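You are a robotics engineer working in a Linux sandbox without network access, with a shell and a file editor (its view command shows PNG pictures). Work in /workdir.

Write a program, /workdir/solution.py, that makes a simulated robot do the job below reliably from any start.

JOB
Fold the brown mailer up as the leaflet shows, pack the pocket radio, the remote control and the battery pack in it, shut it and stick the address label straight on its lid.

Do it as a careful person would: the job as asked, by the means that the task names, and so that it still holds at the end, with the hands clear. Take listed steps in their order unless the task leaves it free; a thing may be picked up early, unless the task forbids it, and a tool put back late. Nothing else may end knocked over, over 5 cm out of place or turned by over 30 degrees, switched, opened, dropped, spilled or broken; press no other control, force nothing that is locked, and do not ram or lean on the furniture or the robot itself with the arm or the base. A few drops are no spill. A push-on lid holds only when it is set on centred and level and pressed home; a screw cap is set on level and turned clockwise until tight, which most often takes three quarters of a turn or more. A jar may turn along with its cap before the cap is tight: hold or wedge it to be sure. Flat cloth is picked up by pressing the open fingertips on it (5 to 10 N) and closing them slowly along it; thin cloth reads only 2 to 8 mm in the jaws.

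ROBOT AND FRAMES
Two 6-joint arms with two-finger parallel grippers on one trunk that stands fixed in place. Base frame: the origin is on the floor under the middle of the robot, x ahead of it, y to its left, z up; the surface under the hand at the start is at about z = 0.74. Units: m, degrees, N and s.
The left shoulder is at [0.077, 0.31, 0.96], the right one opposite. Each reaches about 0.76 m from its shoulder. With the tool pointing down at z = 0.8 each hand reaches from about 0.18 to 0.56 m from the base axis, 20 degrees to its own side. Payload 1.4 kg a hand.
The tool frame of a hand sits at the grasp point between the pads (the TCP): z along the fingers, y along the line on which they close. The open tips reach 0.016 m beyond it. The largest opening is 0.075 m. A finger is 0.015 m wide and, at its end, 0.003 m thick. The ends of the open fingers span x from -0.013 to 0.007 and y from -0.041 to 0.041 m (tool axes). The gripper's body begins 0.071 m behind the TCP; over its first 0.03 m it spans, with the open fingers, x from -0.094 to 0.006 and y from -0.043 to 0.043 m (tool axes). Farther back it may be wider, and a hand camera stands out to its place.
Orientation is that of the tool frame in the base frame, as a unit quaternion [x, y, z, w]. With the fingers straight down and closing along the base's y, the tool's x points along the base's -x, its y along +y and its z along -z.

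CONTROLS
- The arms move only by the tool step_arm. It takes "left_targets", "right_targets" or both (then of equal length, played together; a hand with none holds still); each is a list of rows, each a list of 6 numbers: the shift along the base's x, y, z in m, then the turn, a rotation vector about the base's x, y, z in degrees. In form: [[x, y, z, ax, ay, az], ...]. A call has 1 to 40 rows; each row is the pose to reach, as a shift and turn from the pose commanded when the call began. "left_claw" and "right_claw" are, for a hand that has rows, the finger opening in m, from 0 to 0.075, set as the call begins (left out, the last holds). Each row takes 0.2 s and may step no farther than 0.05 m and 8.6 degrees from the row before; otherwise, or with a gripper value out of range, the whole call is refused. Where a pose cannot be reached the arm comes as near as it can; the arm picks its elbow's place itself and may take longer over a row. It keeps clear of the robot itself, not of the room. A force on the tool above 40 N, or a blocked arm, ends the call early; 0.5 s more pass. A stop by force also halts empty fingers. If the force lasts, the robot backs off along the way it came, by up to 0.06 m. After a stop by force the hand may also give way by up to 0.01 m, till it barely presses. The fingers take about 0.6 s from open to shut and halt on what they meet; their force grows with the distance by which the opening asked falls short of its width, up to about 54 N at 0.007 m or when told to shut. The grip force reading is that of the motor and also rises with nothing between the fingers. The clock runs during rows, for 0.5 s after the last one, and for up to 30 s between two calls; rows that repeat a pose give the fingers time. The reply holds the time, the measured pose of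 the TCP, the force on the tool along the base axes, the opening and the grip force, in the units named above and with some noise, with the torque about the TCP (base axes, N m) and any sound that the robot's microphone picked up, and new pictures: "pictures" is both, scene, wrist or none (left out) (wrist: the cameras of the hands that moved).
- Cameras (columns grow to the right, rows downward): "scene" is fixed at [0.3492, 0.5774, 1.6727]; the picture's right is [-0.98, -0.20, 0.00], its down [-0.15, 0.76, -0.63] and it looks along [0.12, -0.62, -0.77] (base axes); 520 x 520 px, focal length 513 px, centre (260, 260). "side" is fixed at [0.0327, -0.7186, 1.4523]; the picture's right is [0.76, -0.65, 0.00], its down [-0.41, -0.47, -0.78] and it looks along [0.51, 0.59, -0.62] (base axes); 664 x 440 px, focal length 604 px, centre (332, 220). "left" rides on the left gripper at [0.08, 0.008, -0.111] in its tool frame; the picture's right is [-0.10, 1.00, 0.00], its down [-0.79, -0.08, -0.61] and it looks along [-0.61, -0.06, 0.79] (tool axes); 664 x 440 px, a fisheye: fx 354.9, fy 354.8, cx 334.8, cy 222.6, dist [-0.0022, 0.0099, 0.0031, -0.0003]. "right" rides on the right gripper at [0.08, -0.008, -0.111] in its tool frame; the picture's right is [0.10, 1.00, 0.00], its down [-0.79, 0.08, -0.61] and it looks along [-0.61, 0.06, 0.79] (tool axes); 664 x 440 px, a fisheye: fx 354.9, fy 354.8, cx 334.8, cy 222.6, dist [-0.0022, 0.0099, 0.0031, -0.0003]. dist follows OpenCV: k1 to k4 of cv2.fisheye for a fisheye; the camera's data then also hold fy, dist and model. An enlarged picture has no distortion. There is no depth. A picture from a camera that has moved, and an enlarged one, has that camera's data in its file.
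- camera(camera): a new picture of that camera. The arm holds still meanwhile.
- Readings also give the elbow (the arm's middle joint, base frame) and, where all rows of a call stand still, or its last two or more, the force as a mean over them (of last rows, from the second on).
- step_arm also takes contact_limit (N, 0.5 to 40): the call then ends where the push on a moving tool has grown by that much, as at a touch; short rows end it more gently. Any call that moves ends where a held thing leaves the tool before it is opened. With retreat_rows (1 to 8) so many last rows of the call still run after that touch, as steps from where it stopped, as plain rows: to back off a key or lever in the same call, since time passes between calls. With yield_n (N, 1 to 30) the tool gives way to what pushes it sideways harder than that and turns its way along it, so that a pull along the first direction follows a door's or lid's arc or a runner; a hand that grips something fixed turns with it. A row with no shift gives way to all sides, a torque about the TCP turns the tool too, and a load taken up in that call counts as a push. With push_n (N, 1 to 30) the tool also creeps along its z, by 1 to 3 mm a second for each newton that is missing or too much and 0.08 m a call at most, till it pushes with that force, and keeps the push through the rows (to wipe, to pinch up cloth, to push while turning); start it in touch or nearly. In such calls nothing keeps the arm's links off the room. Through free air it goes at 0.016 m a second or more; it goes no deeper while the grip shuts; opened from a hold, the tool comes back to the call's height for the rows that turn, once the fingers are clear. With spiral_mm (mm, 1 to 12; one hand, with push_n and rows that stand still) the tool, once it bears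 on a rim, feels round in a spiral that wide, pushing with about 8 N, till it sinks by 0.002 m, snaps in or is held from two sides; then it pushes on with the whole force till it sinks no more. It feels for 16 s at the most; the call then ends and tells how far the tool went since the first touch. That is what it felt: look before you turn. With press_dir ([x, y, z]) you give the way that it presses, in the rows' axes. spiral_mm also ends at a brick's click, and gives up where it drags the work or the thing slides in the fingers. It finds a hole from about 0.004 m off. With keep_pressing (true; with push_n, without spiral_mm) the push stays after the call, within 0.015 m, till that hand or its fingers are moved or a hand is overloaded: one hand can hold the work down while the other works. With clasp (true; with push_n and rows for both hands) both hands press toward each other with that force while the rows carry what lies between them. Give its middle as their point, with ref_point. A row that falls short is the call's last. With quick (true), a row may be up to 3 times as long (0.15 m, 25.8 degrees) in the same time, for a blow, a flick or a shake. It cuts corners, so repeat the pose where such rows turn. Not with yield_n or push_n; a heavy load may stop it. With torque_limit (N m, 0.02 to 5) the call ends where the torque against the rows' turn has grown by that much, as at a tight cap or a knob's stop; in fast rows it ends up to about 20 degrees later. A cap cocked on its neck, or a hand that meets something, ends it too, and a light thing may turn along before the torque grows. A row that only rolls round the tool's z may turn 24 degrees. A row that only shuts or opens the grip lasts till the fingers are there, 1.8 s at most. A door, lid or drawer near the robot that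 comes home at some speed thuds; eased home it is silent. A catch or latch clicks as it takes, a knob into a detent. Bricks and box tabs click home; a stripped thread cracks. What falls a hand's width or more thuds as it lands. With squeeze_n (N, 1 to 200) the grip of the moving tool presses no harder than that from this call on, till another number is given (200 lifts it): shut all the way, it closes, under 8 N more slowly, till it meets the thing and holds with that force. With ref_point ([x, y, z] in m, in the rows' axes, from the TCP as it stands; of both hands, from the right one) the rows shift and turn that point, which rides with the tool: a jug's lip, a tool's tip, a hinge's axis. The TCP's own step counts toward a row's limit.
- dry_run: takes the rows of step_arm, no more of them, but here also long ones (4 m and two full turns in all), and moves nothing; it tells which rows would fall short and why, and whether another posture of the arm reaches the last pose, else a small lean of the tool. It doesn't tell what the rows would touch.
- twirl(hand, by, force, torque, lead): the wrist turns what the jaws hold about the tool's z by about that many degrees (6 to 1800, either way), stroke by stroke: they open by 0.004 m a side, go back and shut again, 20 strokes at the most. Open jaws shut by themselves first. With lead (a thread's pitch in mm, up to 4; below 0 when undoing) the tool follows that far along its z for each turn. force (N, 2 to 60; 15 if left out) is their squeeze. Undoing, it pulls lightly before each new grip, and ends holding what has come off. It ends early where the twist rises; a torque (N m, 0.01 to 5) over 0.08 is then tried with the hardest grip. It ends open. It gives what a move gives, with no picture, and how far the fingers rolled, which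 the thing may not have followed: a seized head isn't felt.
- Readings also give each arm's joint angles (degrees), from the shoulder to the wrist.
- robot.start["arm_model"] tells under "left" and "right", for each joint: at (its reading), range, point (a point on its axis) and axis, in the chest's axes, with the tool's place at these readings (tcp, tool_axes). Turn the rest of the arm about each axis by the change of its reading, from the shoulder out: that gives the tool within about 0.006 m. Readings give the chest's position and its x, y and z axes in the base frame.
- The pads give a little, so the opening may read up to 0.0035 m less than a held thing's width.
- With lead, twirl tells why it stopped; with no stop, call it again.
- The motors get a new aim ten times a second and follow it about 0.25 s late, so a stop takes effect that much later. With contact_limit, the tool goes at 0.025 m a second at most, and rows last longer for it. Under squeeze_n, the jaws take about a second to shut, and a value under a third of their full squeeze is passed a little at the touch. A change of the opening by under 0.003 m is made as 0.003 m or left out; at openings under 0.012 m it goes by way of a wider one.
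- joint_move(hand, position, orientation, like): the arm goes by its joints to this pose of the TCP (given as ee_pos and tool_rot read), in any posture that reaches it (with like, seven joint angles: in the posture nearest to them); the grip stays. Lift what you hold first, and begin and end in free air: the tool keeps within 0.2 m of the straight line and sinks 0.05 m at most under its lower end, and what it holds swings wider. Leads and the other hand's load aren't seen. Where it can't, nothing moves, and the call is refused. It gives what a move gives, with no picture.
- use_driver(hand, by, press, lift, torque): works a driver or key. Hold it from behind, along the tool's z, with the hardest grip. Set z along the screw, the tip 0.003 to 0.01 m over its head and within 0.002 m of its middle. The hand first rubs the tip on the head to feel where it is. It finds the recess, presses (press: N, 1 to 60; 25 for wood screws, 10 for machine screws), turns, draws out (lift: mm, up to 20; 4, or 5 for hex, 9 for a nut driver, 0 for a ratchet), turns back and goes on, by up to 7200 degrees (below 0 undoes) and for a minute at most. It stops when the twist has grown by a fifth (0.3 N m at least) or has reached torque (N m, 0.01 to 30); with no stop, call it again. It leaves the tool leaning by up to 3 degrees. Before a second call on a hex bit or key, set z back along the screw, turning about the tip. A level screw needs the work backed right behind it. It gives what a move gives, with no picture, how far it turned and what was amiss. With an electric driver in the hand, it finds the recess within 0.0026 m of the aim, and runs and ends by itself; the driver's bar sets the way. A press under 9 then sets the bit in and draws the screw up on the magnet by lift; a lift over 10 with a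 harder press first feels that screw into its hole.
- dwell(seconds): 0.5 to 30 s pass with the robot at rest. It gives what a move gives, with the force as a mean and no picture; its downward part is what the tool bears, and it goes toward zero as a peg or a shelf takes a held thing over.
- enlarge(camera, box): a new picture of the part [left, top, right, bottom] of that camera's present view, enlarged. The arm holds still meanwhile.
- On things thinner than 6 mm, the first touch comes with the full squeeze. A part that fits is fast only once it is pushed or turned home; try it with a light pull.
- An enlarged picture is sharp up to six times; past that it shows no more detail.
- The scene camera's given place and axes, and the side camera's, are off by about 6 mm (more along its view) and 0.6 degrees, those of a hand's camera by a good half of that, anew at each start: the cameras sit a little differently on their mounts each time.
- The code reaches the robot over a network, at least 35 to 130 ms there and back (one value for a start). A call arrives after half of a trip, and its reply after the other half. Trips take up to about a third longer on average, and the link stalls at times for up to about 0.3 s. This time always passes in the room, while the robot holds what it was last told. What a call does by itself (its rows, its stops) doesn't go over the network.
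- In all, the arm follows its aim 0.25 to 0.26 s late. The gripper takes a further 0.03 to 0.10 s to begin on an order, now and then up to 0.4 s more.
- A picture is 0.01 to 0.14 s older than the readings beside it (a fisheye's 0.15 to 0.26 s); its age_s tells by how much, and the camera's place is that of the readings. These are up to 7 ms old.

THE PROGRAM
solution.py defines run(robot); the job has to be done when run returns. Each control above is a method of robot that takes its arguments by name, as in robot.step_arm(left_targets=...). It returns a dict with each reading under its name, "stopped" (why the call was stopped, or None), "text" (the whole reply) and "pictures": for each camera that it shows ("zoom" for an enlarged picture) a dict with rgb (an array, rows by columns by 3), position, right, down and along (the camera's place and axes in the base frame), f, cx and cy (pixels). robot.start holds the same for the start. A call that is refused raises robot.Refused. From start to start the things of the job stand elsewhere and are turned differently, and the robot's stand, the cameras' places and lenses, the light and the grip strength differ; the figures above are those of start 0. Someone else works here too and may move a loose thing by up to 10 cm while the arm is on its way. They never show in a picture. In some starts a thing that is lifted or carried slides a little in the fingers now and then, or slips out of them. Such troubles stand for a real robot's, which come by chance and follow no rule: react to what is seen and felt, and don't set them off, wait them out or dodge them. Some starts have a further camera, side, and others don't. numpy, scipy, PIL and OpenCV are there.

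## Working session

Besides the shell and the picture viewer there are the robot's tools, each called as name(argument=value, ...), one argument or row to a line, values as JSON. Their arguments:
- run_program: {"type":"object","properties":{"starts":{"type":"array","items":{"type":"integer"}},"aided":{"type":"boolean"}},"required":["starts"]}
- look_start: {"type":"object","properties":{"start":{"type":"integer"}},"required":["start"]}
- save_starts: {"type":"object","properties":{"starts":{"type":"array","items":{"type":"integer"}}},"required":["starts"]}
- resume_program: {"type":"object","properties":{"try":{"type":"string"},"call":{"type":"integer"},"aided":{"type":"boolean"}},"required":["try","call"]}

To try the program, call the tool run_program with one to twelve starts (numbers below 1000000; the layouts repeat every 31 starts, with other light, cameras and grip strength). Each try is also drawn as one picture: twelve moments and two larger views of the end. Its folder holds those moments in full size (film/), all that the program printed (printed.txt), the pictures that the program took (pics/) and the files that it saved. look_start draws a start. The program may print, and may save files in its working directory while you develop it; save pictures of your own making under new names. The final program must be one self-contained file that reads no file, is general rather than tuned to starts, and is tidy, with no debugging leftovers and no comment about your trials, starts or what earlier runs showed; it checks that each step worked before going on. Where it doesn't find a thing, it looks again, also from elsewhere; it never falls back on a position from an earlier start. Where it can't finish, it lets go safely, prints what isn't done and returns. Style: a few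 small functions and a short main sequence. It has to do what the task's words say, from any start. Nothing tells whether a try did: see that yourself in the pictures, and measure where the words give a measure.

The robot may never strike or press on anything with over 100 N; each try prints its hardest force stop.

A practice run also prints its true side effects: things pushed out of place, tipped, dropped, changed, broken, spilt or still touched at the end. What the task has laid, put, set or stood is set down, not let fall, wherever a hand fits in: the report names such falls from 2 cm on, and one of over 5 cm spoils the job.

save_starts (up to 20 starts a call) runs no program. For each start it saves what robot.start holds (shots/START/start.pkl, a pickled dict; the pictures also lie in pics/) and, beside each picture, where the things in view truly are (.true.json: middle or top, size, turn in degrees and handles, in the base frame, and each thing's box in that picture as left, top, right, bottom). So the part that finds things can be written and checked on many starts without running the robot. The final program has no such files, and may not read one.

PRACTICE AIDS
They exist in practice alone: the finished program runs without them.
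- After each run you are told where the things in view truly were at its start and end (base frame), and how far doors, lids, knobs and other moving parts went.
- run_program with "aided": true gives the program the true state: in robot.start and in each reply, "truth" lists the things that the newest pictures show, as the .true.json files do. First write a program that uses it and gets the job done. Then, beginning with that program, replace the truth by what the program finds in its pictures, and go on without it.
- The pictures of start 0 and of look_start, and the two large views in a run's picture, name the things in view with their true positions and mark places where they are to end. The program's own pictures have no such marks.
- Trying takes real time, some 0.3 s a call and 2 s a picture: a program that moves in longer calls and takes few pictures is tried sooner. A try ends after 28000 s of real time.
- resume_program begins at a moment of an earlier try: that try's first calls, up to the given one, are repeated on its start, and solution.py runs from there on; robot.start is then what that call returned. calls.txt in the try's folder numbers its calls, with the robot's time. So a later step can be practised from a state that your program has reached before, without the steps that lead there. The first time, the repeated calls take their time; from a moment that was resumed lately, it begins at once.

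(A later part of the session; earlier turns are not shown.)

```bash
cd /workdir; cat exp/s3.py exp/s4.py | cut -c1-220
```

```text
def T(b,name,cams=('side','scene')):
    for c in cams:
        for t in b.r.camera(camera=c).get('truth',[]):
            if t['name']==name: return t
def pack(b,xy,yaw,width,goal,pitch,zrel=0):
    h='left'; y=np.array([cd(yaw),sd(yaw),0]); R=frame((0,0,-1),y)@rv([0,pitch,0]); Z=np.zeros(6); p=np.array([*xy,.74]); up=np.array([0,0,1e-3]); low=2.5+6*abs(sd(pitch))
    b.go(left=[(p+up*130,R,Z),(p+up*30,R,Z)],left_claw=min(75,width+24)/1e3); b.go(left=[(p+up*low,R,Z)],step=.008)
    r=b.go(left=[(p+up*low,R,Z)],left_claw=0,squeeze_n=30,hold=4); print('grip',r['left_opening'],np.round((b.pose(h)[0]-p)*1e3,1))
    Q=frame((0,0,-1),(0,1,0))@rv([0,pitch,0]); x=goal[0]; P=lambda x,z,_:b.W((x,goal[1],z),z=Q[:,2],y=Q[:,1])
    r=b.go(left=[(p+up*115,R,Z),P(x,115,0),P(x,low+zrel+12,0)]); r=b.go(left=[P(x,low+zrel+3,0)],step=.005); print('place',r['left_opening'],np.round(tip(b,h),1),np.round(r['left_ft_force']))
    b.go(left=[P(x,low+zrel+3,0)],left_claw=(width+8)/1e3,hold=2); b.go(left=[P(x,120,0)],step=.02,pictures='wrist')

def lid_back(b,h,X=-45,to=-58,s=90):
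    def P(t,off=0,F=0):
        d=np.array([0,-sd(t),cd(t)]); n=np.array([0,cd(t),sd(t)])
        return b.W(np.array([X,54,69.5])+d*s-n*(off+5),z=tilt(52,65),y=(-1,.4,0),F=n*F)
    b.go(**{h:[P(5,40)],h+'_claw':0}); b.go(**{h:[P(t,F=1.5) for t in np.linspace(5,to,10)]},step=.012,hold=8); print('back',np.round(tip(b,h)),angles(b,h))
    b.go(**{h:[P(t) for t in np.linspace(to,0,6)]}); allang(b,'rest')
def lidpt(t,X,s,m): return np.array([X,54,69.5])+s*np.array([0,-sd(t),cd(t)])+m*np.array([0,-cd(t),-sd(t)])
def wings(b,t0,t1=50,lean=52,top=102):
    def P(sg,t,ph,d,s,F=0,G=0,out=0):
        o=1.4+out; X=87.3+d*cd(ph)+(o+2)*sd(ph); m=d*sd(ph)-(o+6)*cd(ph); mm=lidpt(t,0,0,1)-lidpt(t,0,0,0)
        return b.W(lidpt(t,sg*X,s,m),z=tilt(lean,90+sg*78),y=(-1,0,0),F=F*(mm*cd(ph)-np.array([sg,0,0])*sd(ph))+G*mm)
    both=lambda f,**k:b.go(left=f(-1),right=f(1),**k)
    show=lambda tag:(print(tag,np.round(tip(b,'left')),np.round(tip(b,'right')),end=' '),allang(b))
    both(lambda sg:[P(sg,t0,0,110,90,out=-40),P(sg,t0,0,90,62,out=14),P(sg,t0,0,52,62,out=12)],left_claw=0,right_claw=0); show('behind')
    for A in ((0,10,20,30,45),(60,75,90,top)):
        both(lambda sg:[P(sg,t0,a,np.interp(a,[0,60,100],[52,34,28]),np.interp(a,[0,100],[62,70]),F=a/40) for a in A],step=.008,hold=1); show(A[-1])
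    for A in np.array_split(np.linspace(t0,t1,10),2):
        both(lambda sg:[P(sg,t,top,28,70,F=3,G=.6) for t in A],step=.008,hold=2); show(A[-1])
    both(lambda sg:[P(sg,t1,top,28,70,out=25),P(sg,t1,90,28,110,out=90)],step=.015); show('rest')
def wings(b,t0,t1=42,top=96,p=34,s=68,d=42,cx=.415):
    def P(sg,t,ph,out=0,k=0):
        dl=np.array([0,-sd(t),cd(t)]); m=np.array([0,-cd(t),-sd(t)]); w=np.array([sg,0,0])*cd(ph)+m*sd(ph)
        z=-(dl*cd(p)+w*sd(p)); x=w*cd(p)-dl*sd(p)
        return b.W(np.array([sg*87.3,54,69.5])+s*dl+d*w-z*out,z=z,y=np.cross(z,x),F=(0,0,-1.5*k),T=k*(-sg*dl*.2*np.radians(.47*ph)+np.array([.18*np.radians(.47*t),0,0])))
    both=lambda f,**k:b.go(left=f(-1),right=f(1),**k)
    show=lambda tag:(print(tag,np.round(tip(b,'left')),np.round(tip(b,'right')),b.last['left_opening'],b.last['right_opening'],end=' '),allang(b))
    both(lambda sg:[P(sg,t0,0,70)],left_claw=.04,right_claw=.04); both(lambda sg:[P(sg,t0,0)],step=.015)
    both(lambda sg:[P(sg,t0,0)],left_claw=0,right_claw=0,squeeze_n=200,hold=3); show('pinch')
    b.c[:2]=cx,0
    both(lambda sg:[P(sg,t0,a,k=1) for a in np.linspace(0,top,9)],hold=1); show('fold')
    for A in np.array_split(np.linspace(t0,t1,10),2):
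        both(lambda sg:[P(sg,t,top,k=1) for t in A],step=.008,hold=2); show(A[-1])
    both(lambda sg:[P(sg,t1,92)],left_claw=.02,right_claw=.02,hold=2); both(lambda sg:[P(sg,t1,92,30)],step=.012); show('rest')
    b.go(left=[b.W((-190,-80,150),z=tilt(45,50),y=(-1,0,0))],right=[b.W((190,-80,150),z=tilt(45,130),y=(-1,0,0))]); show('off')
def back_off(b,h,out,w=.02):
    p,Q,F=b.aim[h]; b.go(**{h:[(p,Q,F*0)],h+'_claw':w},hold=2); sg=1 if h=='right' else -1; u=b.M@[0,-sd(out),cd(out)]; b.go(**{h:[(p+u*.028,Q,F*0),(p+u*.03+b.M@[sg*.07,.02,0],Q,F*0)]},step=.015)
def flap(b,h,t0=42,X=10,d=47):
    o='left' if h=='right' else 'right'; sg=1 if h=='right' else -1; W=b.W
    def H(sg,pitch,roll=0): R=rv([roll,0,0])@frame((0,0,-1),(0,-sg,0))@rv([0,pitch,0]); return dict(z=R[:,2],y=R[:,1])
    def P(t,ph,off=0,k=0):
        a=t+ph; u=np.array([0,-sd(a),cd(a)]); n=np.array([0,cd(a),sd(a)]); N=.35*np.radians(.47*ph+2)/(d/1e3)
        Ml=.36*np.radians(.45*t); Tt=(N*(d+105*cd(ph))/1e3-Ml)/(.105*max(.3,sd(ph))); Tt=np.clip(Tt,-N,N)
        return W(lidpt(t,sg*X,105,0)+u*d+n*(3.5+off),F=k*(-n*N-u*Tt),**H(sg,-35,8))
    show=lambda tag:(print(tag,np.round(tip(b,h)),np.round(tip(b,o)),end=' '),allang(b))
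    back_off(b,h,30); b.go(**{h:[W((sg*165,-10,160),z=tilt(45,90+sg*45),y=(-1,0,0)),W((sg*120,-20,215),**H(sg,-35,8)),P(t0,0,25)],h+'_claw':0}); b.go(**{h:[P(t0,0,-2,1)]},step=.008); show('on')
    back_off(b,o,30); b.go(**{o:[W((-sg*170,0,140),z=tilt(45,90-sg*45),y=(-1,0,0)),W((-sg*150,70,110),**H(-sg,-35)),W((sg*(X+5),78,90),**H(-sg,-25))],o+'_claw':0})
    b.go(**{o:[W((sg*(X+5),78,54),**H(-sg,-25)),W((sg*(X+5),60,54),**H(-sg,-25))]},step=.01); show('stop')
    p,Q,F=b.aim[o]
    for seg in (((52,12),(62,25),(63,40)),((60,55),(55,70),(50,85)),((48,100),(47,114)),((56,114),(68,112))):
        way=[P(t,ph,0,1) for t,ph in seg]
        b.go(**{h:way,o:[(p,Q,np.r_[-b.M[:,1]*(way[-1][2][:3]@b.M[:,1]),0,0,0])]},step=.005,hold=1); show(seg[-1])
    b.go(**{h:[P(68,112,25)],o:[(p,Q,F*0)]},step=.008); show('rest')

def pack(b,xy,yaw,width,goal,pitch,zrel=0,roll=0,proll=20):
    h='left'; y=np.array([cd(yaw),sd(yaw),0]); R0=frame((0,0,-1),y); R=rv(R0[:,0]*-roll)@R0@rv([0,pitch,0]); Z=np.zeros(6); p=np.array([*xy,.74]); up=np.array([0,0,1e-3]); low=2+6*abs(sd(pitch))+(width/2+10)*sd(roll)
    b.go(left=[(p+up*130,R,Z),(p+up*30,R,Z)],left_claw=min(75,width+20)/1e3); b.go(left=[(p+up*low,R,Z)],step=.008)
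    r=b.go(left=[(p+up*low,R,Z)],left_claw=0,squeeze_n=30,hold=4); print('grip',r['left_opening'],np.round((b.pose(h)[0]-p)*1e3,1),R[:,2].round(2))
    Q=rv([proll,0,0])@frame((0,0,-1),(0,1,0))@rv([0,pitch,0]); P=lambda z:b.W((*goal,z),z=Q[:,2],y=Q[:,1]); z=zrel+5+6*abs(sd(pitch))+(width/2+4)*sd(proll)
    q,C,_=P(125); r=b.go(left=[(p+up*115,R,Z),(q+b.M@[-.08,-.025,0],C,Z),P(125),P(z+12)]); r=b.go(left=[P(z)],step=.005); print('place',r['left_opening'],np.round(tip(b,h),1),np.round(r['left_ft_force']))
    b.go(left=[P(z)],left_claw=(width+8)/1e3,hold=2); b.go(left=[P(125),(q+b.M@[-.08,-.025,0],C,Z)],step=.02); allang(b)
def wings(b,t0,t1=49,t2=29,top=96,p=28,s=71,d=44,cx=.425):
    def P(sg,t,ph,out=0,k=0,up=0,X=0):
        dl=np.array([0,-sd(t),cd(t)]); m=np.array([0,-cd(t),-sd(t)]); w=np.array([sg,0,0])*cd(ph)+m*sd(ph)
        z=-(dl*cd(p)+w*sd(p)); x=w*cd(p)-dl*sd(p)
        return b.W(np.array([sg*(87.3+X),54,69.5])+(s+up)*dl+d*w-z*out,z=z,y=np.cross(z,x),F=(0,0,-1.5*k),T=k*(-sg*dl*.2*np.radians(.47*ph)+np.array([.18*np.radians(.47*t),0,0])))
    both=lambda f,**k:b.go(left=f(-1),right=f(1),**k)
    show=lambda tag:(print(tag,np.round(tip(b,'left')),np.round(tip(b,'right')),b.last['left_opening'],b.last['right_opening'],end=' '),allang(b))
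    both(lambda sg:[P(sg,t0,0,70)],left_claw=.04,right_claw=.04); both(lambda sg:[P(sg,t0,0)],step=.015)
    both(lambda sg:[P(sg,t0,0)],left_claw=0,right_claw=0,squeeze_n=200,hold=3); show('pinch')
    b.c[:2]=cx,0
    both(lambda sg:[P(sg,t0,a,k=1) for a in np.linspace(0,top,9)],hold=1); show('fold')
    both(lambda sg:[P(sg,t,top,k=1) for t in np.linspace(t0,t1,10)],step=.008,hold=12); show(t1)
    both(lambda sg:[P(sg,t,90) for t in np.linspace(t1,t2,5)],step=.008)
    both(lambda sg:[P(sg,t2,88)],left_claw=.024,right_claw=.024,hold=2); both(lambda sg:[P(sg,t2,88,40),P(sg,t2,88,40,X=70)],step=.015); show('rest')

def pack(b,xy,yaw,width,goal,pitch,zrel=0,roll=0,proll=4,turn=0):
    h='left'; y=np.array([cd(yaw),sd(yaw),0]); R0=frame((0,0,-1),y); R=rv(R0[:,0]*-roll)@R0@rv([0,pitch,0]); Z=np.zeros(6); p=np.array([*xy,.74]); up=np.array([0,0,1e-3]); low=2+6*abs(sd(pitch))+(width/2+10)*sd(roll)
    b.go(left=[(p+up*130,R,Z),(p+up*30,R,Z)],left_claw=min(75,width+20)/1e3); b.go(left=[(p+up*low,R,Z)],step=.008)
    r=b.go(left=[(p+up*low,R,Z)],left_claw=0,squeeze_n=30,hold=4); print('grip',r['left_opening'],np.round((b.pose(h)[0]-p)*1e3,1),R[:,2].round(2))
    Q=rv([proll,0,0])@frame((0,0,-1),(0,1,0))@rv([0,pitch,0]); z0=zrel+5+6*abs(sd(pitch))+(width/2+4)*sd(proll)
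    P=lambda z,dx=0,dy=0:b.W((goal[0]+dx,goal[1]-(z-z0)*sd(proll)+dy,z),z=Q[:,2],y=Q[:,1])
    r=b.go(left=[(p+up*115,R,Z),P(115,-190,-40),P(115,-30,-30),P(105),P(z0+12)],left_claw=(width-8)/1e3); r=b.go(left=[P(z0)],step=.005,left_claw=(width-8)/1e3); print('place',r['left_opening'],np.round(tip(b,h),1),np.ro
    b.go(left=[P(z0)],left_claw=(width+8)/1e3,hold=2); b.go(left=[P(105),P(115,-30,-30),P(115,-190,-40)],step=.025); allang(b)
def wings(b,t0,t1=49,t2=29,top=96,p=28,s=71,d=44,cx=.425):
    def P(sg,t,ph,out=0,k=0,up=0,X=0):
        dl=np.array([0,-sd(t),cd(t)]); m=np.array([0,-cd(t),-sd(t)]); w=np.array([sg,0,0])*cd(ph)+m*sd(ph)
        z=-(dl*cd(p)+w*sd(p)); x=w*cd(p)-dl*sd(p)
        return b.W(np.array([sg*(87.3+X),54,69.5])+(s+up)*dl+d*w-z*out,z=z,y=np.cross(z,x),F=(0,0,-1.5*k),T=k*(-sg*dl*.2*np.radians(.47*ph)+np.array([.18*np.radians(.47*t),0,0])))
    both=lambda f,**k:b.go(left=f(-1),right=f(1),**k)
    show=lambda tag:(print(tag,np.round(tip(b,'left')),np.round(tip(b,'right')),b.last['left_opening'],b.last['right_opening'],end=' '),allang(b))
    b.c=b.c+b.M[:,1]*-s*sd(t0)/1e3; b.ang=dict(TRAY,lid=0)
    both(lambda sg:[P(sg,0,0,60,X=40),P(sg,0,0,60)],left_claw=.04,right_claw=.04); both(lambda sg:[P(sg,0,0)],step=.015)
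    both(lambda sg:[P(sg,0,0)],left_claw=0,right_claw=0,squeeze_n=200,hold=3); show('pinch'); del b.ang
    b.c[:2]=cx,0; b.M=rv([0,0,-90])
    both(lambda sg:[P(sg,3,a,k=1) for a in np.linspace(0,top,9)],hold=1); show('fold')
    both(lambda sg:[P(sg,t,top,k=1) for t in np.linspace(3,t1,10)],step=.008,hold=12); show(t1)
    both(lambda sg:[P(sg,t,90) for t in np.linspace(t1,t2,5)],step=.008); b.ang=dict(TRAY,lid=t2,wingL=88,wingR=88)
    both(lambda sg:[P(sg,t2,88)],left_claw=.024,right_claw=.024,hold=2); both(lambda sg:[P(sg,t2,88,40),P(sg,t2,88,40,X=70)],step=.015); show('rest')
def flap(b,h,t0=28,X=10,d=47):
    o='left' if h=='right' else 'right'; sg=1 if h=='right' else -1; W=b.W; D=np.zeros(3)
    def H(sg,pitch,roll=0): R=rv([roll,0,0])@frame((0,0,-1),(0,-sg,0))@rv([0,pitch,0]); return dict(z=R[:,2],y=R[:,1])
    def P(t,ph,off=0,k=0,rest=24):
        a=t+ph; u=np.array([0,-sd(a),cd(a)]); n=np.array([0,cd(a),sd(a)]); N=.35*np.radians(.47*ph+2)/(d/1e3)
        Ml=.36*np.radians(min(t-rest,.47*t+2)); Tt=(N*(d+105*cd(ph))/1e3-Ml)/(.105*max(.3,sd(ph))); Tt=np.clip(Tt,-N,N)
        return W(lidpt(t,sg*X,105,0)+u*d+n*(4+off)+D,F=k*(-n*N-u*Tt),**H(sg,-35,8))
    def show(tag): print(tag,np.round(tip(b,h)),np.round(D),np.round(tip(b,o)),end=' '); allang(b)
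    b.ang=dict(TRAY,lid=t0,wingL=88,wingR=88)
    b.go(**{h:[W((sg*200,-30,190),z=tilt(45,90+sg*65),y=(-.7,-sg*.7,0)),W((sg*130,0,240),**H(sg,-35,8)),P(t0,0,25)],h+'_claw':0,o:[W((-sg*200,-20,170),z=tilt(45,90-sg*65),y=(-.7,sg*.7,0)),W((-sg*200,50,140),**H(-sg,-35))
    b.go(**{h:[P(t,ph,0,1) for t,ph in ((t0,0),(38,5),(50,10),(60,16),(70,20),(80,23),(85,24))]},step=.008,hold=10); show('down'); b.ang=dict(TRAY,lid=80,flap=20,wingL=88,wingR=88)
    b.go(**{o:[W((-sg*60,80,110),**H(-sg,-35)),W((sg*(X+5),75,85),**H(-sg,-35,-6))]})
    b.go(**{o:[W((sg*(X+5),72,52),**H(-sg,-35,-6)),W((sg*(X+5),59,52),**H(-sg,-35,-6))]},step=.01); show('stop')
    p,Q,F=b.aim[o]
    for seg in (((80,30),(76,40)),((70,55),(62,70)),((55,85),(50,98)),((48,106),(47,114)),((54,114),(61,112))):
        way=[P(t,ph,0,1,44) for t,ph in seg]; b.ang=dict(TRAY,lid=seg[-1][0],flap=seg[-1][1],wingL=88,wingR=88)
        b.go(**{h:way,o:[(p,Q,np.r_[-b.M[:,1]*(way[-1][2][:3]@b.M[:,1]),0,0,0])]},step=.005,hold=1)
        D+=.7*(b.M.T@(way[-1][0]-b.pose(h)[0])*1e3-D); show(seg[-1])
    b.go(**{h:[P(61,112,22)],o:[(p,Q,F*0)]},step=.008,hold=5); show('rest')
def flap(b,h,t0=28,X=8,d=47):
    o='left' if h=='right' else 'right'; sg=1 if h=='right' else -1; W=b.W; D=np.zeros(3)
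    def H(sg,pitch,roll=0): R=rv([roll,0,0])@frame((0,0,-1),(0,-sg,0))@rv([0,pitch,0]); return dict(z=R[:,2],y=R[:,1])
    def P(t,ph,off=0,k=0,rest=44):
        a=t+ph; u=np.array([0,-sd(a),cd(a)]); n=np.array([0,cd(a),sd(a)]); N=.35*np.radians(.47*ph+2)/(d/1e3)
        Ml=.36*np.radians(min(t-rest,.47*t+2)); Tt=(N*(d+105*cd(ph))/1e3-Ml)/(.105*max(.3,sd(ph))); Tt=np.clip(Tt,-N,N)
        return W(lidpt(t,sg*X,105,0)+u*d+n*(4+off)+D,F=k*(-n*N-u*Tt),**H(sg,-35,8))
    def L(t,off=0,F=0): return W(lidpt(t,sg*X,88,-4-off),F=(0,0,-F),**H(sg,-35,np.interp(t,[28,60],[0,8])))
    def show(tag): print(tag,np.round(tip(b,h)),np.round(D),np.round(tip(b,o)),end=' '); allang(b)
    b.ang=dict(TRAY,lid=t0,wingL=88,wingR=88)
    b.go(**{h:[W((sg*200,-30,190),z=tilt(45,90+sg*65),y=(-.7,-sg*.7,0)),W((sg*130,40,200),**H(sg,-35,0)),L(t0,22)],h+'_claw':0,o:[W((-sg*200,-20,170),z=tilt(45,90-sg*65),y=(-.7,sg*.7,0)),W((-sg*200,50,140),**H(-sg,-35))]
    b.go(**{h:[L(t,0,max(0,t-28)/20) for t in (28,38,50,60,70,80,87)]},step=.008,hold=10); show('down'); b.ang=dict(TRAY,lid=47,wingL=88,wingR=88)
    b.go(**{h:[L(t) for t in (75,60,45)]+[L(45,15),P(47,0,15)]},step=.012); show('up'); b.locate()
    b.go(**{o:[W((-sg*60,85,110),**H(-sg,-35)),W((sg*(X-8),78,85),**H(-sg,-38,-9))]})
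    b.go(**{o:[W((sg*(X-8),72,50),**H(-sg,-38,-9)),W((sg*(X-8),58,50),**H(-sg,-38,-9))]},step=.01); show('stop')
    p,Q,F=b.aim[o]
    for seg in (((50,0),(62,8),(72,16)),((77,28),(76,40)),((70,55),(62,70)),((57,85),(52,98)),((50,106),(50,114)),((55,114),(61,112))):
        way=[P(t,ph,0,1,44) for t,ph in seg]; b.ang=dict(TRAY,lid=seg[-1][0],flap=seg[-1][1],wingL=88,wingR=88)
        b.go(**{h:way,o:[(p,Q,np.r_[-b.M[:,1]*(way[-1][2][:3]@b.M[:,1]),0,0,0])]},step=.005,hold=1); show(seg[-1])
    b.go(**{h:[P(61,112,22)],o:[(p,Q,F*0)]},step=.008,hold=5); show('rest')
def flap2(b,h,X=8,d=50,roll=14):
    o='left' if h=='right' else 'right'; sg=1 if h=='right' else -1; W=b.W
    def H(sg,pitch,roll=0): R=rv([roll,0,0])@frame((0,0,-1),(0,-sg,0))@rv([0,pitch,0]); return dict(z=R[:,2],y=R[:,1])
    def P(t,ph,off=0,k=0):
        a=t+ph; u=np.array([0,-sd(a),cd(a)]); n=np.array([0,cd(a),sd(a)]); N=.4*np.radians(.47*ph+4)/(d/1e3)
        return W(lidpt(t,sg*X,105,0)+u*d+n*(4+off),F=k*(-n*N-u*N*.3),**H(sg,-35,roll))
    def show(tag): print(tag,np.round(tip(b,h)),np.round(b.M.T@b.last[h+'_ft_force']),np.round(tip(b,o)),end=' '); allang(b)
    p,Q,F=b.aim[o]
    for seg in (((57,0),(70,2),(80,4),(88,8)),((88,20),(88,32)),((87,45),(85,60)),((82,72),(78,81)),((72,88),(64,95)),((57,100),(52,108)),((50,114),),((55,114),(61,112))):
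        way=[P(t,ph,0,1) for t,ph in seg]; b.ang=dict(TRAY,lid=seg[-1][0],flap=seg[-1][1],wingL=88,wingR=88)
< truncated lines 160-183 >
...1e3); roll=np.interp(Y,[-90,-38],[4,20])
        return W((sg*X,Y-3.5-off+11*sd(roll),z-11),F=k*Fm*unit([0,54-Y,69.5-z]),**H(-25,roll))
    go([PE(E[1],E[2]+25,0,12),PE(E[1],E[2],0,12),PE(E[1],E[2],0)],t,ph,step=.01)
    Z=lambda Y:np.interp(Y,[E[1],-62,-36],[E[2],86,85])
    for Ys,t_,ph_ in (((E[1]+4,-88),62,60),((-80,-72),58,83),((-62,-52),52,103),((-44,-36),45,120)):
        go([PE(Y,Z(Y)) for Y in Ys],t_,ph_,hold=8 if ph_==120 else 1)
    go([PE(Y,Z(Y),k) for Y,k in ((-52,.6),(-72,.3),(-90,0),(-105,0))],55,60,step=.008)
    t,ph=ang(b,'lid',55),ang(b,'tuck flap',62); print(t,ph)
    G=lambda t_,ph_,off=0,k=1:P(t_,ph_,off,k,d=32,rest=ph,roll=22,fr=np.clip((32+105*cd(ph_))/(105*sd(ph_)),-.3,.6))
    go([W((sg*X,-105,140),**H(-25,15)),G(t,ph,10,0),G(t,ph,0,0)],t,ph,step=.01)
    for seg in (((t,70),(t-2,82)),((50,95),(48,105),(48,113)),((58,113),(67,110))): go([G(*x) for x in seg],*seg[-1])
    go([G(67,110,25,0)],67,105,step=.008,hold=5)
def tuck(b,h,t,ph0,X=0,d=38):
    o='left' if h=='right' else 'right'; sg=1 if h=='right' else -1; W=b.W; D=np.zeros(3)
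    def H(pitch,roll=0): R=rv([roll,0,0])@frame((0,0,-1),(0,-sg,0))@rv([0,pitch,0]); return dict(z=R[:,2],y=R[:,1])
    def P(t,ph,off=0,k=1):
        a=t+ph; u=np.array([0,-sd(a),cd(a)]); n=np.array([0,cd(a),sd(a)]); N=.15*np.radians(max(0,ph-ph0))/(d/1e3)
        return W(lidpt(t,sg*X,105,0)+u*d+n*(3+off),F=-k*n*N,**H(-25,20))
    def show(tag): print(tag,np.round(tip(b,h)),np.round(tip(b,o)),end=' '); allang(b)
    def go(way,t,ph,**k):
        b.ang=dict(TRAY,lid=t,flap=ph,wingL=88,wingR=88)
        b.go(**{h:way},**dict(dict(step=.005,hold=1),**k)); show((t,ph,np.round(b.M.T@(way[-1][0]-b.c)*1e3)[1:].tolist()))
    go([W((sg*X,-85,125),**H(-25,20)),P(t,ph0,10),P(t,ph0,0)],t,ph0,step=.01)
    for seg in (((48,95),(50,113)),((57,113),),((64,111),)): go([P(*x) for x in seg],*seg[-1])
    go([P(64,111,25,0)],64,105,step=.008,hold=5)
    L=lambda t,off=0,F=0:W(lidpt(t,sg*X,88,-4-off),F=(0,0,-F),**H(-25,8))
    p,Q,F=b.aim[o]; b.go(**{o:[(p+b.M@[0,.02,0],Q,F*0),(p+b.M@[-sg*.04,.03,.05],Q,F*0),(p+b.M@[-sg*.2,.0,.09],Q,F*0)]},step=.02)
    go([W((sg*X,-75,150),**H(-25,12)),L(62,15)],64,105,step=.02)
    go([L(70,0,1),L(80,0,2),L(90,0,3)],90,90,step=.006); go([L(90,0,10)],90,90,hold=10)
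    go([L(90),L(90,50)],90,90,step=.01,hold=10)
def tuck(b,h,t,ph0,X=0,d=43,pitch=-25):
    o='left' if h=='right' else 'right'; sg=1 if h=='right' else -1; W=b.W
    def H(pitch,roll=0): R=rv([roll,0,0])@frame((0,0,-1),(0,-sg,0))@rv([0,pitch,0]); return dict(z=R[:,2],y=R[:,1])
    def P(t,ph,off=0,F=0):
        r=t+ph/2-90; u=np.array([0,sd(r),-cd(r)]); hh=90-ph/2
        return W(lidpt(t,sg*X,105,0)+u*(d*cd(hh)-1.4*sd(hh)-off-2),F=u*F,**H(pitch,r))
    wd=lambda ph:(2*d*cd(ph/2)+2.8*sd(ph/2))/1e3
    def show(tag): print(tag,np.round(tip(b,h)),b.last[h+'_opening'],np.round(tip(b,o)),end=' '); allang(b)
    def go(way,t,ph,w=None,**k):
        b.ang=dict(TRAY,lid=t,flap=ph,wingL=88,wingR=88)
        if w is not None: k[h+'_claw']=w
        b.go(**{h:way},**dict(dict(step=.005,hold=1),**k)); show((t,ph,np.round(b.M.T@(way[-1][0]-b.c)*1e3)[1:].tolist()))
    p,Q,F=b.aim[o]; b.go(**{o:[(p+b.M@[0,.02,0],Q,F*0),(p+b.M@[-sg*.04,.03,.05],Q,F*0),(p+b.M@[-sg*.2,.0,.09],Q,F*0)]},step=.02)
    go([W((sg*X,-90,130),**H(pitch,10)),W((sg*X,-70,175),**H(pitch,5)),P(t,ph0,45)],t,ph0,step=.02)
    go([P(t,ph0,10)],t,ph0,.075,step=.012)
    go([P(t,ph0)],t,ph0,wd(ph0))
    for ph in (92,104,118): go([P(t+2,ph,0,.5)],t+2,ph,wd(ph),squeeze_n=200)
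    go([P(55,118,0,1)],55,118); go([P(63,118,0,1)],63,118)
    go([P(63,118)],63,110,.07,hold=3); go([P(63,118,50)],63,110,step=.015)
    L=lambda t,off=0,F=0:W(lidpt(t,sg*X,88,-4-off),F=(0,0,-F),**H(-25,8))
    go([L(62,22)],64,105,0,step=.02,hold=3)
    go([L(70,0,1),L(80,0,2),L(90,0,3)],90,90,step=.006); go([L(90,0,10)],90,90,hold=10)
    go([L(90),L(90,50)],90,90,step=.01,hold=10)
def HH(sg,pitch,roll=0): R=rv([roll,0,0])@frame((0,0,-1),(0,-sg,0))@rv([0,pitch,0]); return dict(z=R[:,2],y=R[:,1])
def force(b,h):
    q=ik(h,*b.read(h)); dq=ik(h,*b.cmd[h])-q; J=jac(h,q); Jt=J[:3]+np.cross(J[3:].T,b.read(h)[1]@TIP).T; w=1/(LAG*KP)
    return np.round(b.M.T@np.linalg.lstsq(Jt.T*w[:,None],KP*np.radians(dq-b.lag[h]*.7)*w,rcond=None)[0])
def few(b,tag,keys=('tuck flap','lid')):
    A={}
    for c in ('side','scene'):
        for t in zoom(b,c,b.P(0,0,60),.2).get('truth',[]):
            if t['name'][13:] in keys: A[t['name'][13:16]]=round(t['now'])
            if t['name']=='brown mailer': A['M']=(*np.round(b.M.T@(t['centre']-b.c)*1e3).astype(int).tolist(),t['yaw'])
    print(tag,'R',np.round(tip(b,'right')),force(b,'right'),'L',np.round(tip(b,'left')),force(b,'left'),A)
def shut(b,X=-4):
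    h,o='right','left'; W=b.W; H=lambda pitch,roll=0:HH(1,pitch,roll)
    def P(t,ph,off=0,N=0,d=50,roll=14):
        a=t+ph; u=np.array([0,-sd(a),cd(a)]); n=np.array([0,cd(a),sd(a)])
        return W(lidpt(t,X,105,0)+u*d+n*(3+off),F=-n*N,**H(-25,roll))
    B=lambda z,F=0,Y=57:W((0,Y,z),F=(0,-F,0),**HH(-1,np.interp(z,[30,50],[-48,-38]),np.interp(z,[30,50],[0,-9])))
    def go(way,t,ph,z=50,back=True,**k):
        b.ang=dict(TRAY,lid=t,flap=ph,wingL=88,wingR=88)
        if back: k[o]=[B(z,max(0,way[-1][2][:3]@b.M[:,1]-.7),np.interp(z,[20,35,50],[70,65,57]))]
        b.go(**{h:way},**dict(dict(step=.005,hold=1),**k)); few(b,(t,ph))
    go([P(t,ph,0,N) for t,ph,N in ((57,0,0),(70,2,1),(80,4,2),(88,8,3),(88,20,4),(88,32,5),(87,46,6))],87,46,step=.008,hold=8)
    go([P(88,22),P(70,22),P(60,20,12),W((X,-125,150),**H(-25,15))],60,24,step=.012)
    E=lambda Y,z,F,roll=20,pitch=-22:W((X,Y,z),F=(0,F,-.1*F),**H(pitch,roll))
    go([E(-125,98,0),E(-108,98,0)],64,24,step=.012)
    go([E(-100,94,5),E(-88,86,6)],62,55); go([E(-72,80,5.5),E(-56,78,5)],50,95); go([E(-42,78,4.5),E(-34,78,4.5)],45,120,hold=8)
    go([E(-50,80,2),E(-75,95,0),E(-105,125,0),E(-80,185,0,10)],40,65,step=.012)
    L=lambda t,off=0,F=0,roll=6,X=X:W(lidpt(t,X,90,-4-off),F=(0,-F*cd(t),-F*sd(t)),**H(-25 if X<20 else -35,roll))
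    go([L(30,12,0,16,65),L(32,0,0,16,65),L(50,0,1.5,16,65)],50,65,step=.01)
    G=lambda t,ph,off=0,N=0:P(t,ph,off,N,d=42,roll=26)
    go([L(50,15,0,16,65),G(50,40,12),G(50,65),G(50,85,0,1.5),G(50,100,0,2.5),G(50,116,0,3)],50,116,step=.008)
    go([W((X,-44,86),F=(0,3,-.5),**H(-25,27))],57,114,z=40)
    go([W((X,-44,79),F=(0,3,-.5),**H(-25,28))],64,110,z=30)
    go([W((X,-46,77),F=(0,3,-.5),**H(-25,28))],70,105,z=22)
    go([W((X,-70,85),**H(-25,26)),W((X,-80,140),**H(-25,15))],70,100,z=22,step=.012)
    b.go(left=[B(24,0,85),W((-50,85,100),**HH(-1,-38,-9)),W((-200,60,140),**HH(-1,-38,-9))],step=.02); few(b,'free')
    go([L(66,15),L(70,0,1),L(80,0,2),L(90,0,3)],90,90,back=False,step=.008); go([L(90,0,10)],90,90,back=False,hold=10)
    go([L(90),L(90,50)],90,90,back=False,step=.01,hold=10)
def fork(b,t=41,X=12,XL=0,d=34,w=40,roll=28,pitch=-35):
    h,o='right','left'; W=b.W; H=lambda pitch,roll=0:HH(1,pitch,roll)
    def P(t,ph,off=0,N=0,T=0):
        a=t+ph; u=np.array([0,-sd(a),cd(a)]); n=np.array([0,cd(a),sd(a)]); R=frame(**H(pitch,roll))
        return W(lidpt(t,X,105,0)+u*d+n*(1.4+off),F=-n*N+u*T,f=np.array([5,w/2,0]),**H(pitch,roll))
    B=lambda F=0,Y=58:W((XL,Y,50),F=(0,-F,0),**HH(-1,-42,-14))
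    def go(way,t,ph,back=True,**k):
        b.ang=dict(TRAY,lid=t,flap=ph,wingL=88,wingR=88)
        if back: k[o]=[B(max(0,way[-1][2][:3]@b.M[:,1]-.7))]
        b.go(**{h:way},**dict(dict(step=.005,hold=1),**k)); few(b,(t,ph))
    go([P(t,50,25),P(t,58,6)],t,63,step=.012,right_claw=w/1e3)
    go([P(t,63),P(t,75,0,2),P(t,90,0,3.5,-1)],t,90); go([P(t+2,105,0,4.5),P(t+4,120,0,5)],t+4,120)
    go([P(55,120,0,5,1.5)],55,120); go([P(66,114,0,4.5,2)],66,114)
    go([P(66,114,14),P(50,90,30)],66,100,step=.012)
    b.go(left=[B(0,75),W((-50,85,100),**HH(-1,-38,-9)),W((-200,60,140),**HH(-1,-38,-9))],step=.02,right=[b.aim[h]],right_claw=0); few(b,'free')
    L=lambda t,off=0,F=0:W(lidpt(t,0,90,-4-off),F=(0,-F*cd(t),-F*sd(t)),**H(-25,6))
    go([L(62,20),L(70,0,1),L(80,0,2),L(90,0,3)],90,90,back=False,step=.008); go([L(90,0,10)],90,90,back=False,hold=10)
    go([L(90),L(90,50)],90,90,back=False,step=.01,hold=10)
def lab(b,tag,P):
    o=''
    for c in ('scene','side'):
        for t in zoom(b,c,P,.11).get('truth',[]):
            if 'label' in t['name']: o=o+' %s %s %s yaw %s tilt %s %s'%(t['name'][:5],np.round(b.M.T@(t['centre']-b.c)*1e3),t['size'],t['yaw'],t['tilt'],t.get('foot_top_z'))
    print(tag,np.round(tip(b,'right')),force(b,'right'),b.last['right_opening'],o)
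def HL(roll,pitch): R=rv([roll,0,0])@frame((0,0,-1),(0,1,0))@rv([0,pitch,0]); return dict(z=R[:,2],y=R[:,1])
def pick_label(b,roll=68,pitch=20):
    b.c=np.array([.449,-.428,.815]); b.M=rv([0,0,-71]); W=b.W; H=HL(roll,pitch)
    b.go(right=[W((-40,-60,110),**HL(40,20)),W((0,-62,40),**H),W((0,-60,-2),**H)],right_claw=.026)
    b.go(right=[W((0,-32,-2),**H)],step=.008); lab(b,'in',b.c); b.r.camera(camera='right')
    b.go(right=[W((0,-32,-2),**H)],right_claw=0,squeeze_n=200,hold=4); lab(b,'shut',b.c)
    b.go(right=[W((0,-32,20),**H)],step=.005); lab(b,'20',b.c)
    b.go(right=[W((0,-28,50),**H)],step=.005); lab(b,'50',b.c)
    b.go(right=[W((0,-20,100),**H)],step=.008,hold=5); lab(b,'100',b.c+[0,0,.05]); b.r.camera(camera='right')
def pick_label(b,roll=68,pitch=20):
    b.c=np.array([.449,-.428,.815]); b.M=rv([0,0,-71]); W=b.W; H=HL(roll,pitch)
    P=lambda r,s=0,a=None,d=13:W((0,-22+s-d*sd(r)-s*sd(r if a is None else a),d*cd(r)+s*cd(r if a is None else a)),**HL(r,pitch))
    b.go(right=[W((-40,-60,110),**HL(40,20)),W((0,-62,40),**H),W((0,-60,8),**H)],right_claw=.026)
    b.go(right=[P(roll)],step=.008)
    b.go(right=[P(roll)],right_claw=0,squeeze_n=200,hold=4); lab(b,'shut',b.c)
    for r,s,a in ((40,0,40),(12,2,10),(10,12,0),(15,25,0),(20,45,10),(25,70,20),(30,95,30)):
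        b.go(right=[P(r,s,a)],step=.005,turn=4,hold=2); lab(b,(r,s),b.c+[0,0,.03])
    b.r.camera(camera='right')
def lab(b,tag,P):
    o={}
    for c in ('side',):
        for t in zoom(b,c,P,.11).get('truth',[]):
            if 'label' in t['name']: o[t['name'][:5]]='%s y%s t%s %s'%(np.round(b.M.T@(t['centre']-b.c)*1e3),t['yaw'],t['tilt'],t.get('foot_top_z'))
    print(tag,np.round(tip(b,'right')),force(b,'right'),b.last['right_opening'],b.last.get('heard'),o)
def pick_label(b,roll=75,pitch=20):
    b.c=np.array([.449,-.428,.815]); b.M=rv([0,0,-71]); W=b.W; H=HL(roll,pitch)
    P=lambda s=0,z=0,r=roll,d=13:W((0,-22-s-d*sd(r),d*cd(r)+z),**HL(r,pitch))
    b.go(right=[W((-40,-60,110),**HL(40,20)),W((0,-55,40),**H),W((0,-55,8),**H)],right_claw=.026)
    b.go(right=[P()],step=.008)
    b.go(right=[P()],right_claw=0,squeeze_n=200,hold=4); lab(b,'shut',b.c)
    for s,z in ((8,0),(16,0),(25,3),(35,10),(40,40),(30,80)):
        b.go(right=[P(s,z)],step=.004,turn=4,hold=2); lab(b,(s,z),b.c+[0,0,.02])
    b.r.camera(camera='right')
def pick_label(b,roll=82,pitch=10):
    b.c=np.array([.449,-.428,.815]); b.M=rv([0,0,-71]); W=b.W; H=HL(roll,pitch)
    P=lambda s=0,z=0,r=roll,d=13:W((0,-15-s-d*sd(r),d*cd(r)+z),**HL(r,pitch))
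    b.go(right=[W((-40,-60,110),**HL(40,20)),W((0,-55,40),**H),W((0,-55,4),**H)],right_claw=.026)
    b.go(right=[P()],step=.008)
    b.go(right=[P()],right_claw=0,squeeze_n=200,hold=4); lab(b,'shut',b.c)
    for s,z in ((3,6),(6,14),(9,24),(14,40),(20,60)):
        b.go(right=[P(s,z)],step=.003,turn=4,hold=2); lab(b,(s,z),b.c+[0,0,.02])
    b.r.camera(camera='right')
def pick_label(b,roll=75,pitch=0,X=-42):
    b.c=np.array([.449,-.428,.815]); b.M=rv([0,0,-71]); W=b.W; H=HL(roll,pitch)
    P=lambda r=roll,F=(0,0,0),d=21:W((X,-13-d*sd(r),d*cd(r)),F=F,**HL(r,pitch if r>50 else 15))
    b.go(right=[W((-60,-60,110),**HL(40,20)),W((X,-55,40),**H),W((X,-55,6),**H)],right_claw=.026)
    b.go(right=[P()],step=.008)
    b.go(right=[P()],right_claw=0,squeeze_n=200,hold=4); lab(b,'shut',b.c)
    for r,F in ((40,(0,0,0)),(12,(0,0,4)),(12,(0,0,10)),(12,(6,0,7)),(12,(0,6,7))):
        b.go(right=[P(r,F)],step=.003,turn=4,hold=6); lab(b,(r,F),b.c+[0,0,.02])
    b.go(right=[P(12)],hold=3); b.go(right=[P(12)],hold=3,right_claw=.02); lab(b,'open',b.c+[0,0,.02])
    b.go(right=[P(12,d=60)],step=.004,hold=3); lab(b,'away',b.c+[0,0,.02])
def pick_label(b,roll=72,pitch=20,X=-42):
    b.c=np.array([.449,-.428,.815]); b.M=rv([0,0,-71]); W=b.W; H=HL(roll,pitch)
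    P=lambda r=roll,z=0,d=21:W((X,-13-d*sd(r),d*cd(r)+z),**HL(r,pitch))
    b.go(right=[W((-60,-60,110),**HL(40,20)),W((X,-55,40),**H),W((X,-55,6),**H)],right_claw=.026)
    b.go(right=[P()],step=.008)
    b.go(right=[P()],right_claw=0,squeeze_n=200,hold=4); lab(b,'shut',b.c)
    for r,z in ((60,3),(50,6),(50,20),(60,70)):
        b.go(right=[P(r,z)],step=.004,turn=4,hold=2); lab(b,(r,z),b.c+[0,0,.02])
    b.r.camera(camera='right')
def put_label(b,roll=60,pitch=20,X=-22):
    W=b.W; P=lambda z,r=roll,Y=-32:W((X,Y,70+z),**HL(r,pitch))
    b.ang=dict(TRAY,lid=90,flap=88,wingL=88,wingR=88)
    b.go(right=[P(90)],step=.02,hold=4); lab(b,'over',b.P(0,0,110)); b.r.camera(camera='right')
    for z in (60,45,30,18,8,4):
        b.go(right=[P(z)],step=.004,hold=2); lab(b,z,b.P(0,0,80))
    b.r.camera(camera='right')
def pick_label(b,roll=72,pitch=20,X=-42):
    b.c=np.array([.449,-.428,.815]); b.M=rv([0,0,-71]); W=b.W; H=HL(roll,pitch)
    P=lambda r=roll,z=0,d=21:W((X,-13-d*sd(r),d*cd(r)+z),**HL(r,pitch))
    b.go(right=[W((-60,-60,110),**HL(40,20)),W((X,-55,40),**H),W((X,-55,6),**H)],right_claw=.026)
    b.go(right=[P()],step=.008)
    b.go(right=[P()],right_claw=0,squeeze_n=200,hold=4); lab(b,'shut',b.c)
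    for r,z in ((50,0),(40,0),(30,0),(20,0),(10,3),(10,12),(10,22),(30,30),(45,45),(60,70)):
        b.go(right=[P(r,z)],step=.004,turn=4,hold=2); lab(b,(r,z),b.c+[0,0,.02])
        if np.linalg.norm(force(b,'right'))>7: return False
    b.r.camera(camera='right'); return True
def pick_label(b,roll=72,pitch=20,X=42):
    b.c=np.array([.449,-.428,.815]); b.M=rv([0,0,-71]); W=b.W; H=HL(roll,pitch)
    def P(a=0,z=0,r=roll,d=21,x0=20):
        T=rv([0,-a,0]); R=T@frame(**HL(r,pitch)); return W(T@[X-x0,-13-d*sd(r),d*cd(r)]+[x0,0,z],z=R[:,2],y=R[:,1])
    b.go(right=[W((-20,-60,110),**HL(40,20)),W((X,-55,40),**H),W((X,-55,6),**H)],right_claw=.026)
    b.go(right=[P()],step=.008)
    b.go(right=[P()],right_claw=0,squeeze_n=200,hold=4); lab(b,'shut',b.c)
    for a,z in ((10,0),(20,2),(25,10),(25,20),(25,35),(15,55),(0,80)):
        b.go(right=[P(a,z)],step=.004,turn=4,hold=2); lab(b,(a,z),b.c+[0,0,.02])
        if np.linalg.norm(force(b,'right'))>8: return False
    b.r.camera(camera='right'); return True
def put_label(b,roll=60,pitch=20,X=62):
    W=b.W; P=lambda z,r=roll,Y=-32:W((X,Y,70+z),**HL(r,pitch))
    b.ang=dict(TRAY,lid=90,flap=88,wingL=88,wingR=88)
    b.go(right=[P(90)],step=.02,hold=4); lab(b,'over',b.P(20,0,130)); b.r.camera(camera='right')
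    for z in (60,45,30,18,8,4):
        b.go(right=[P(z)],step=.004,hold=2); lab(b,z,b.P(20,0,80))
    b.r.camera(camera='right')
```

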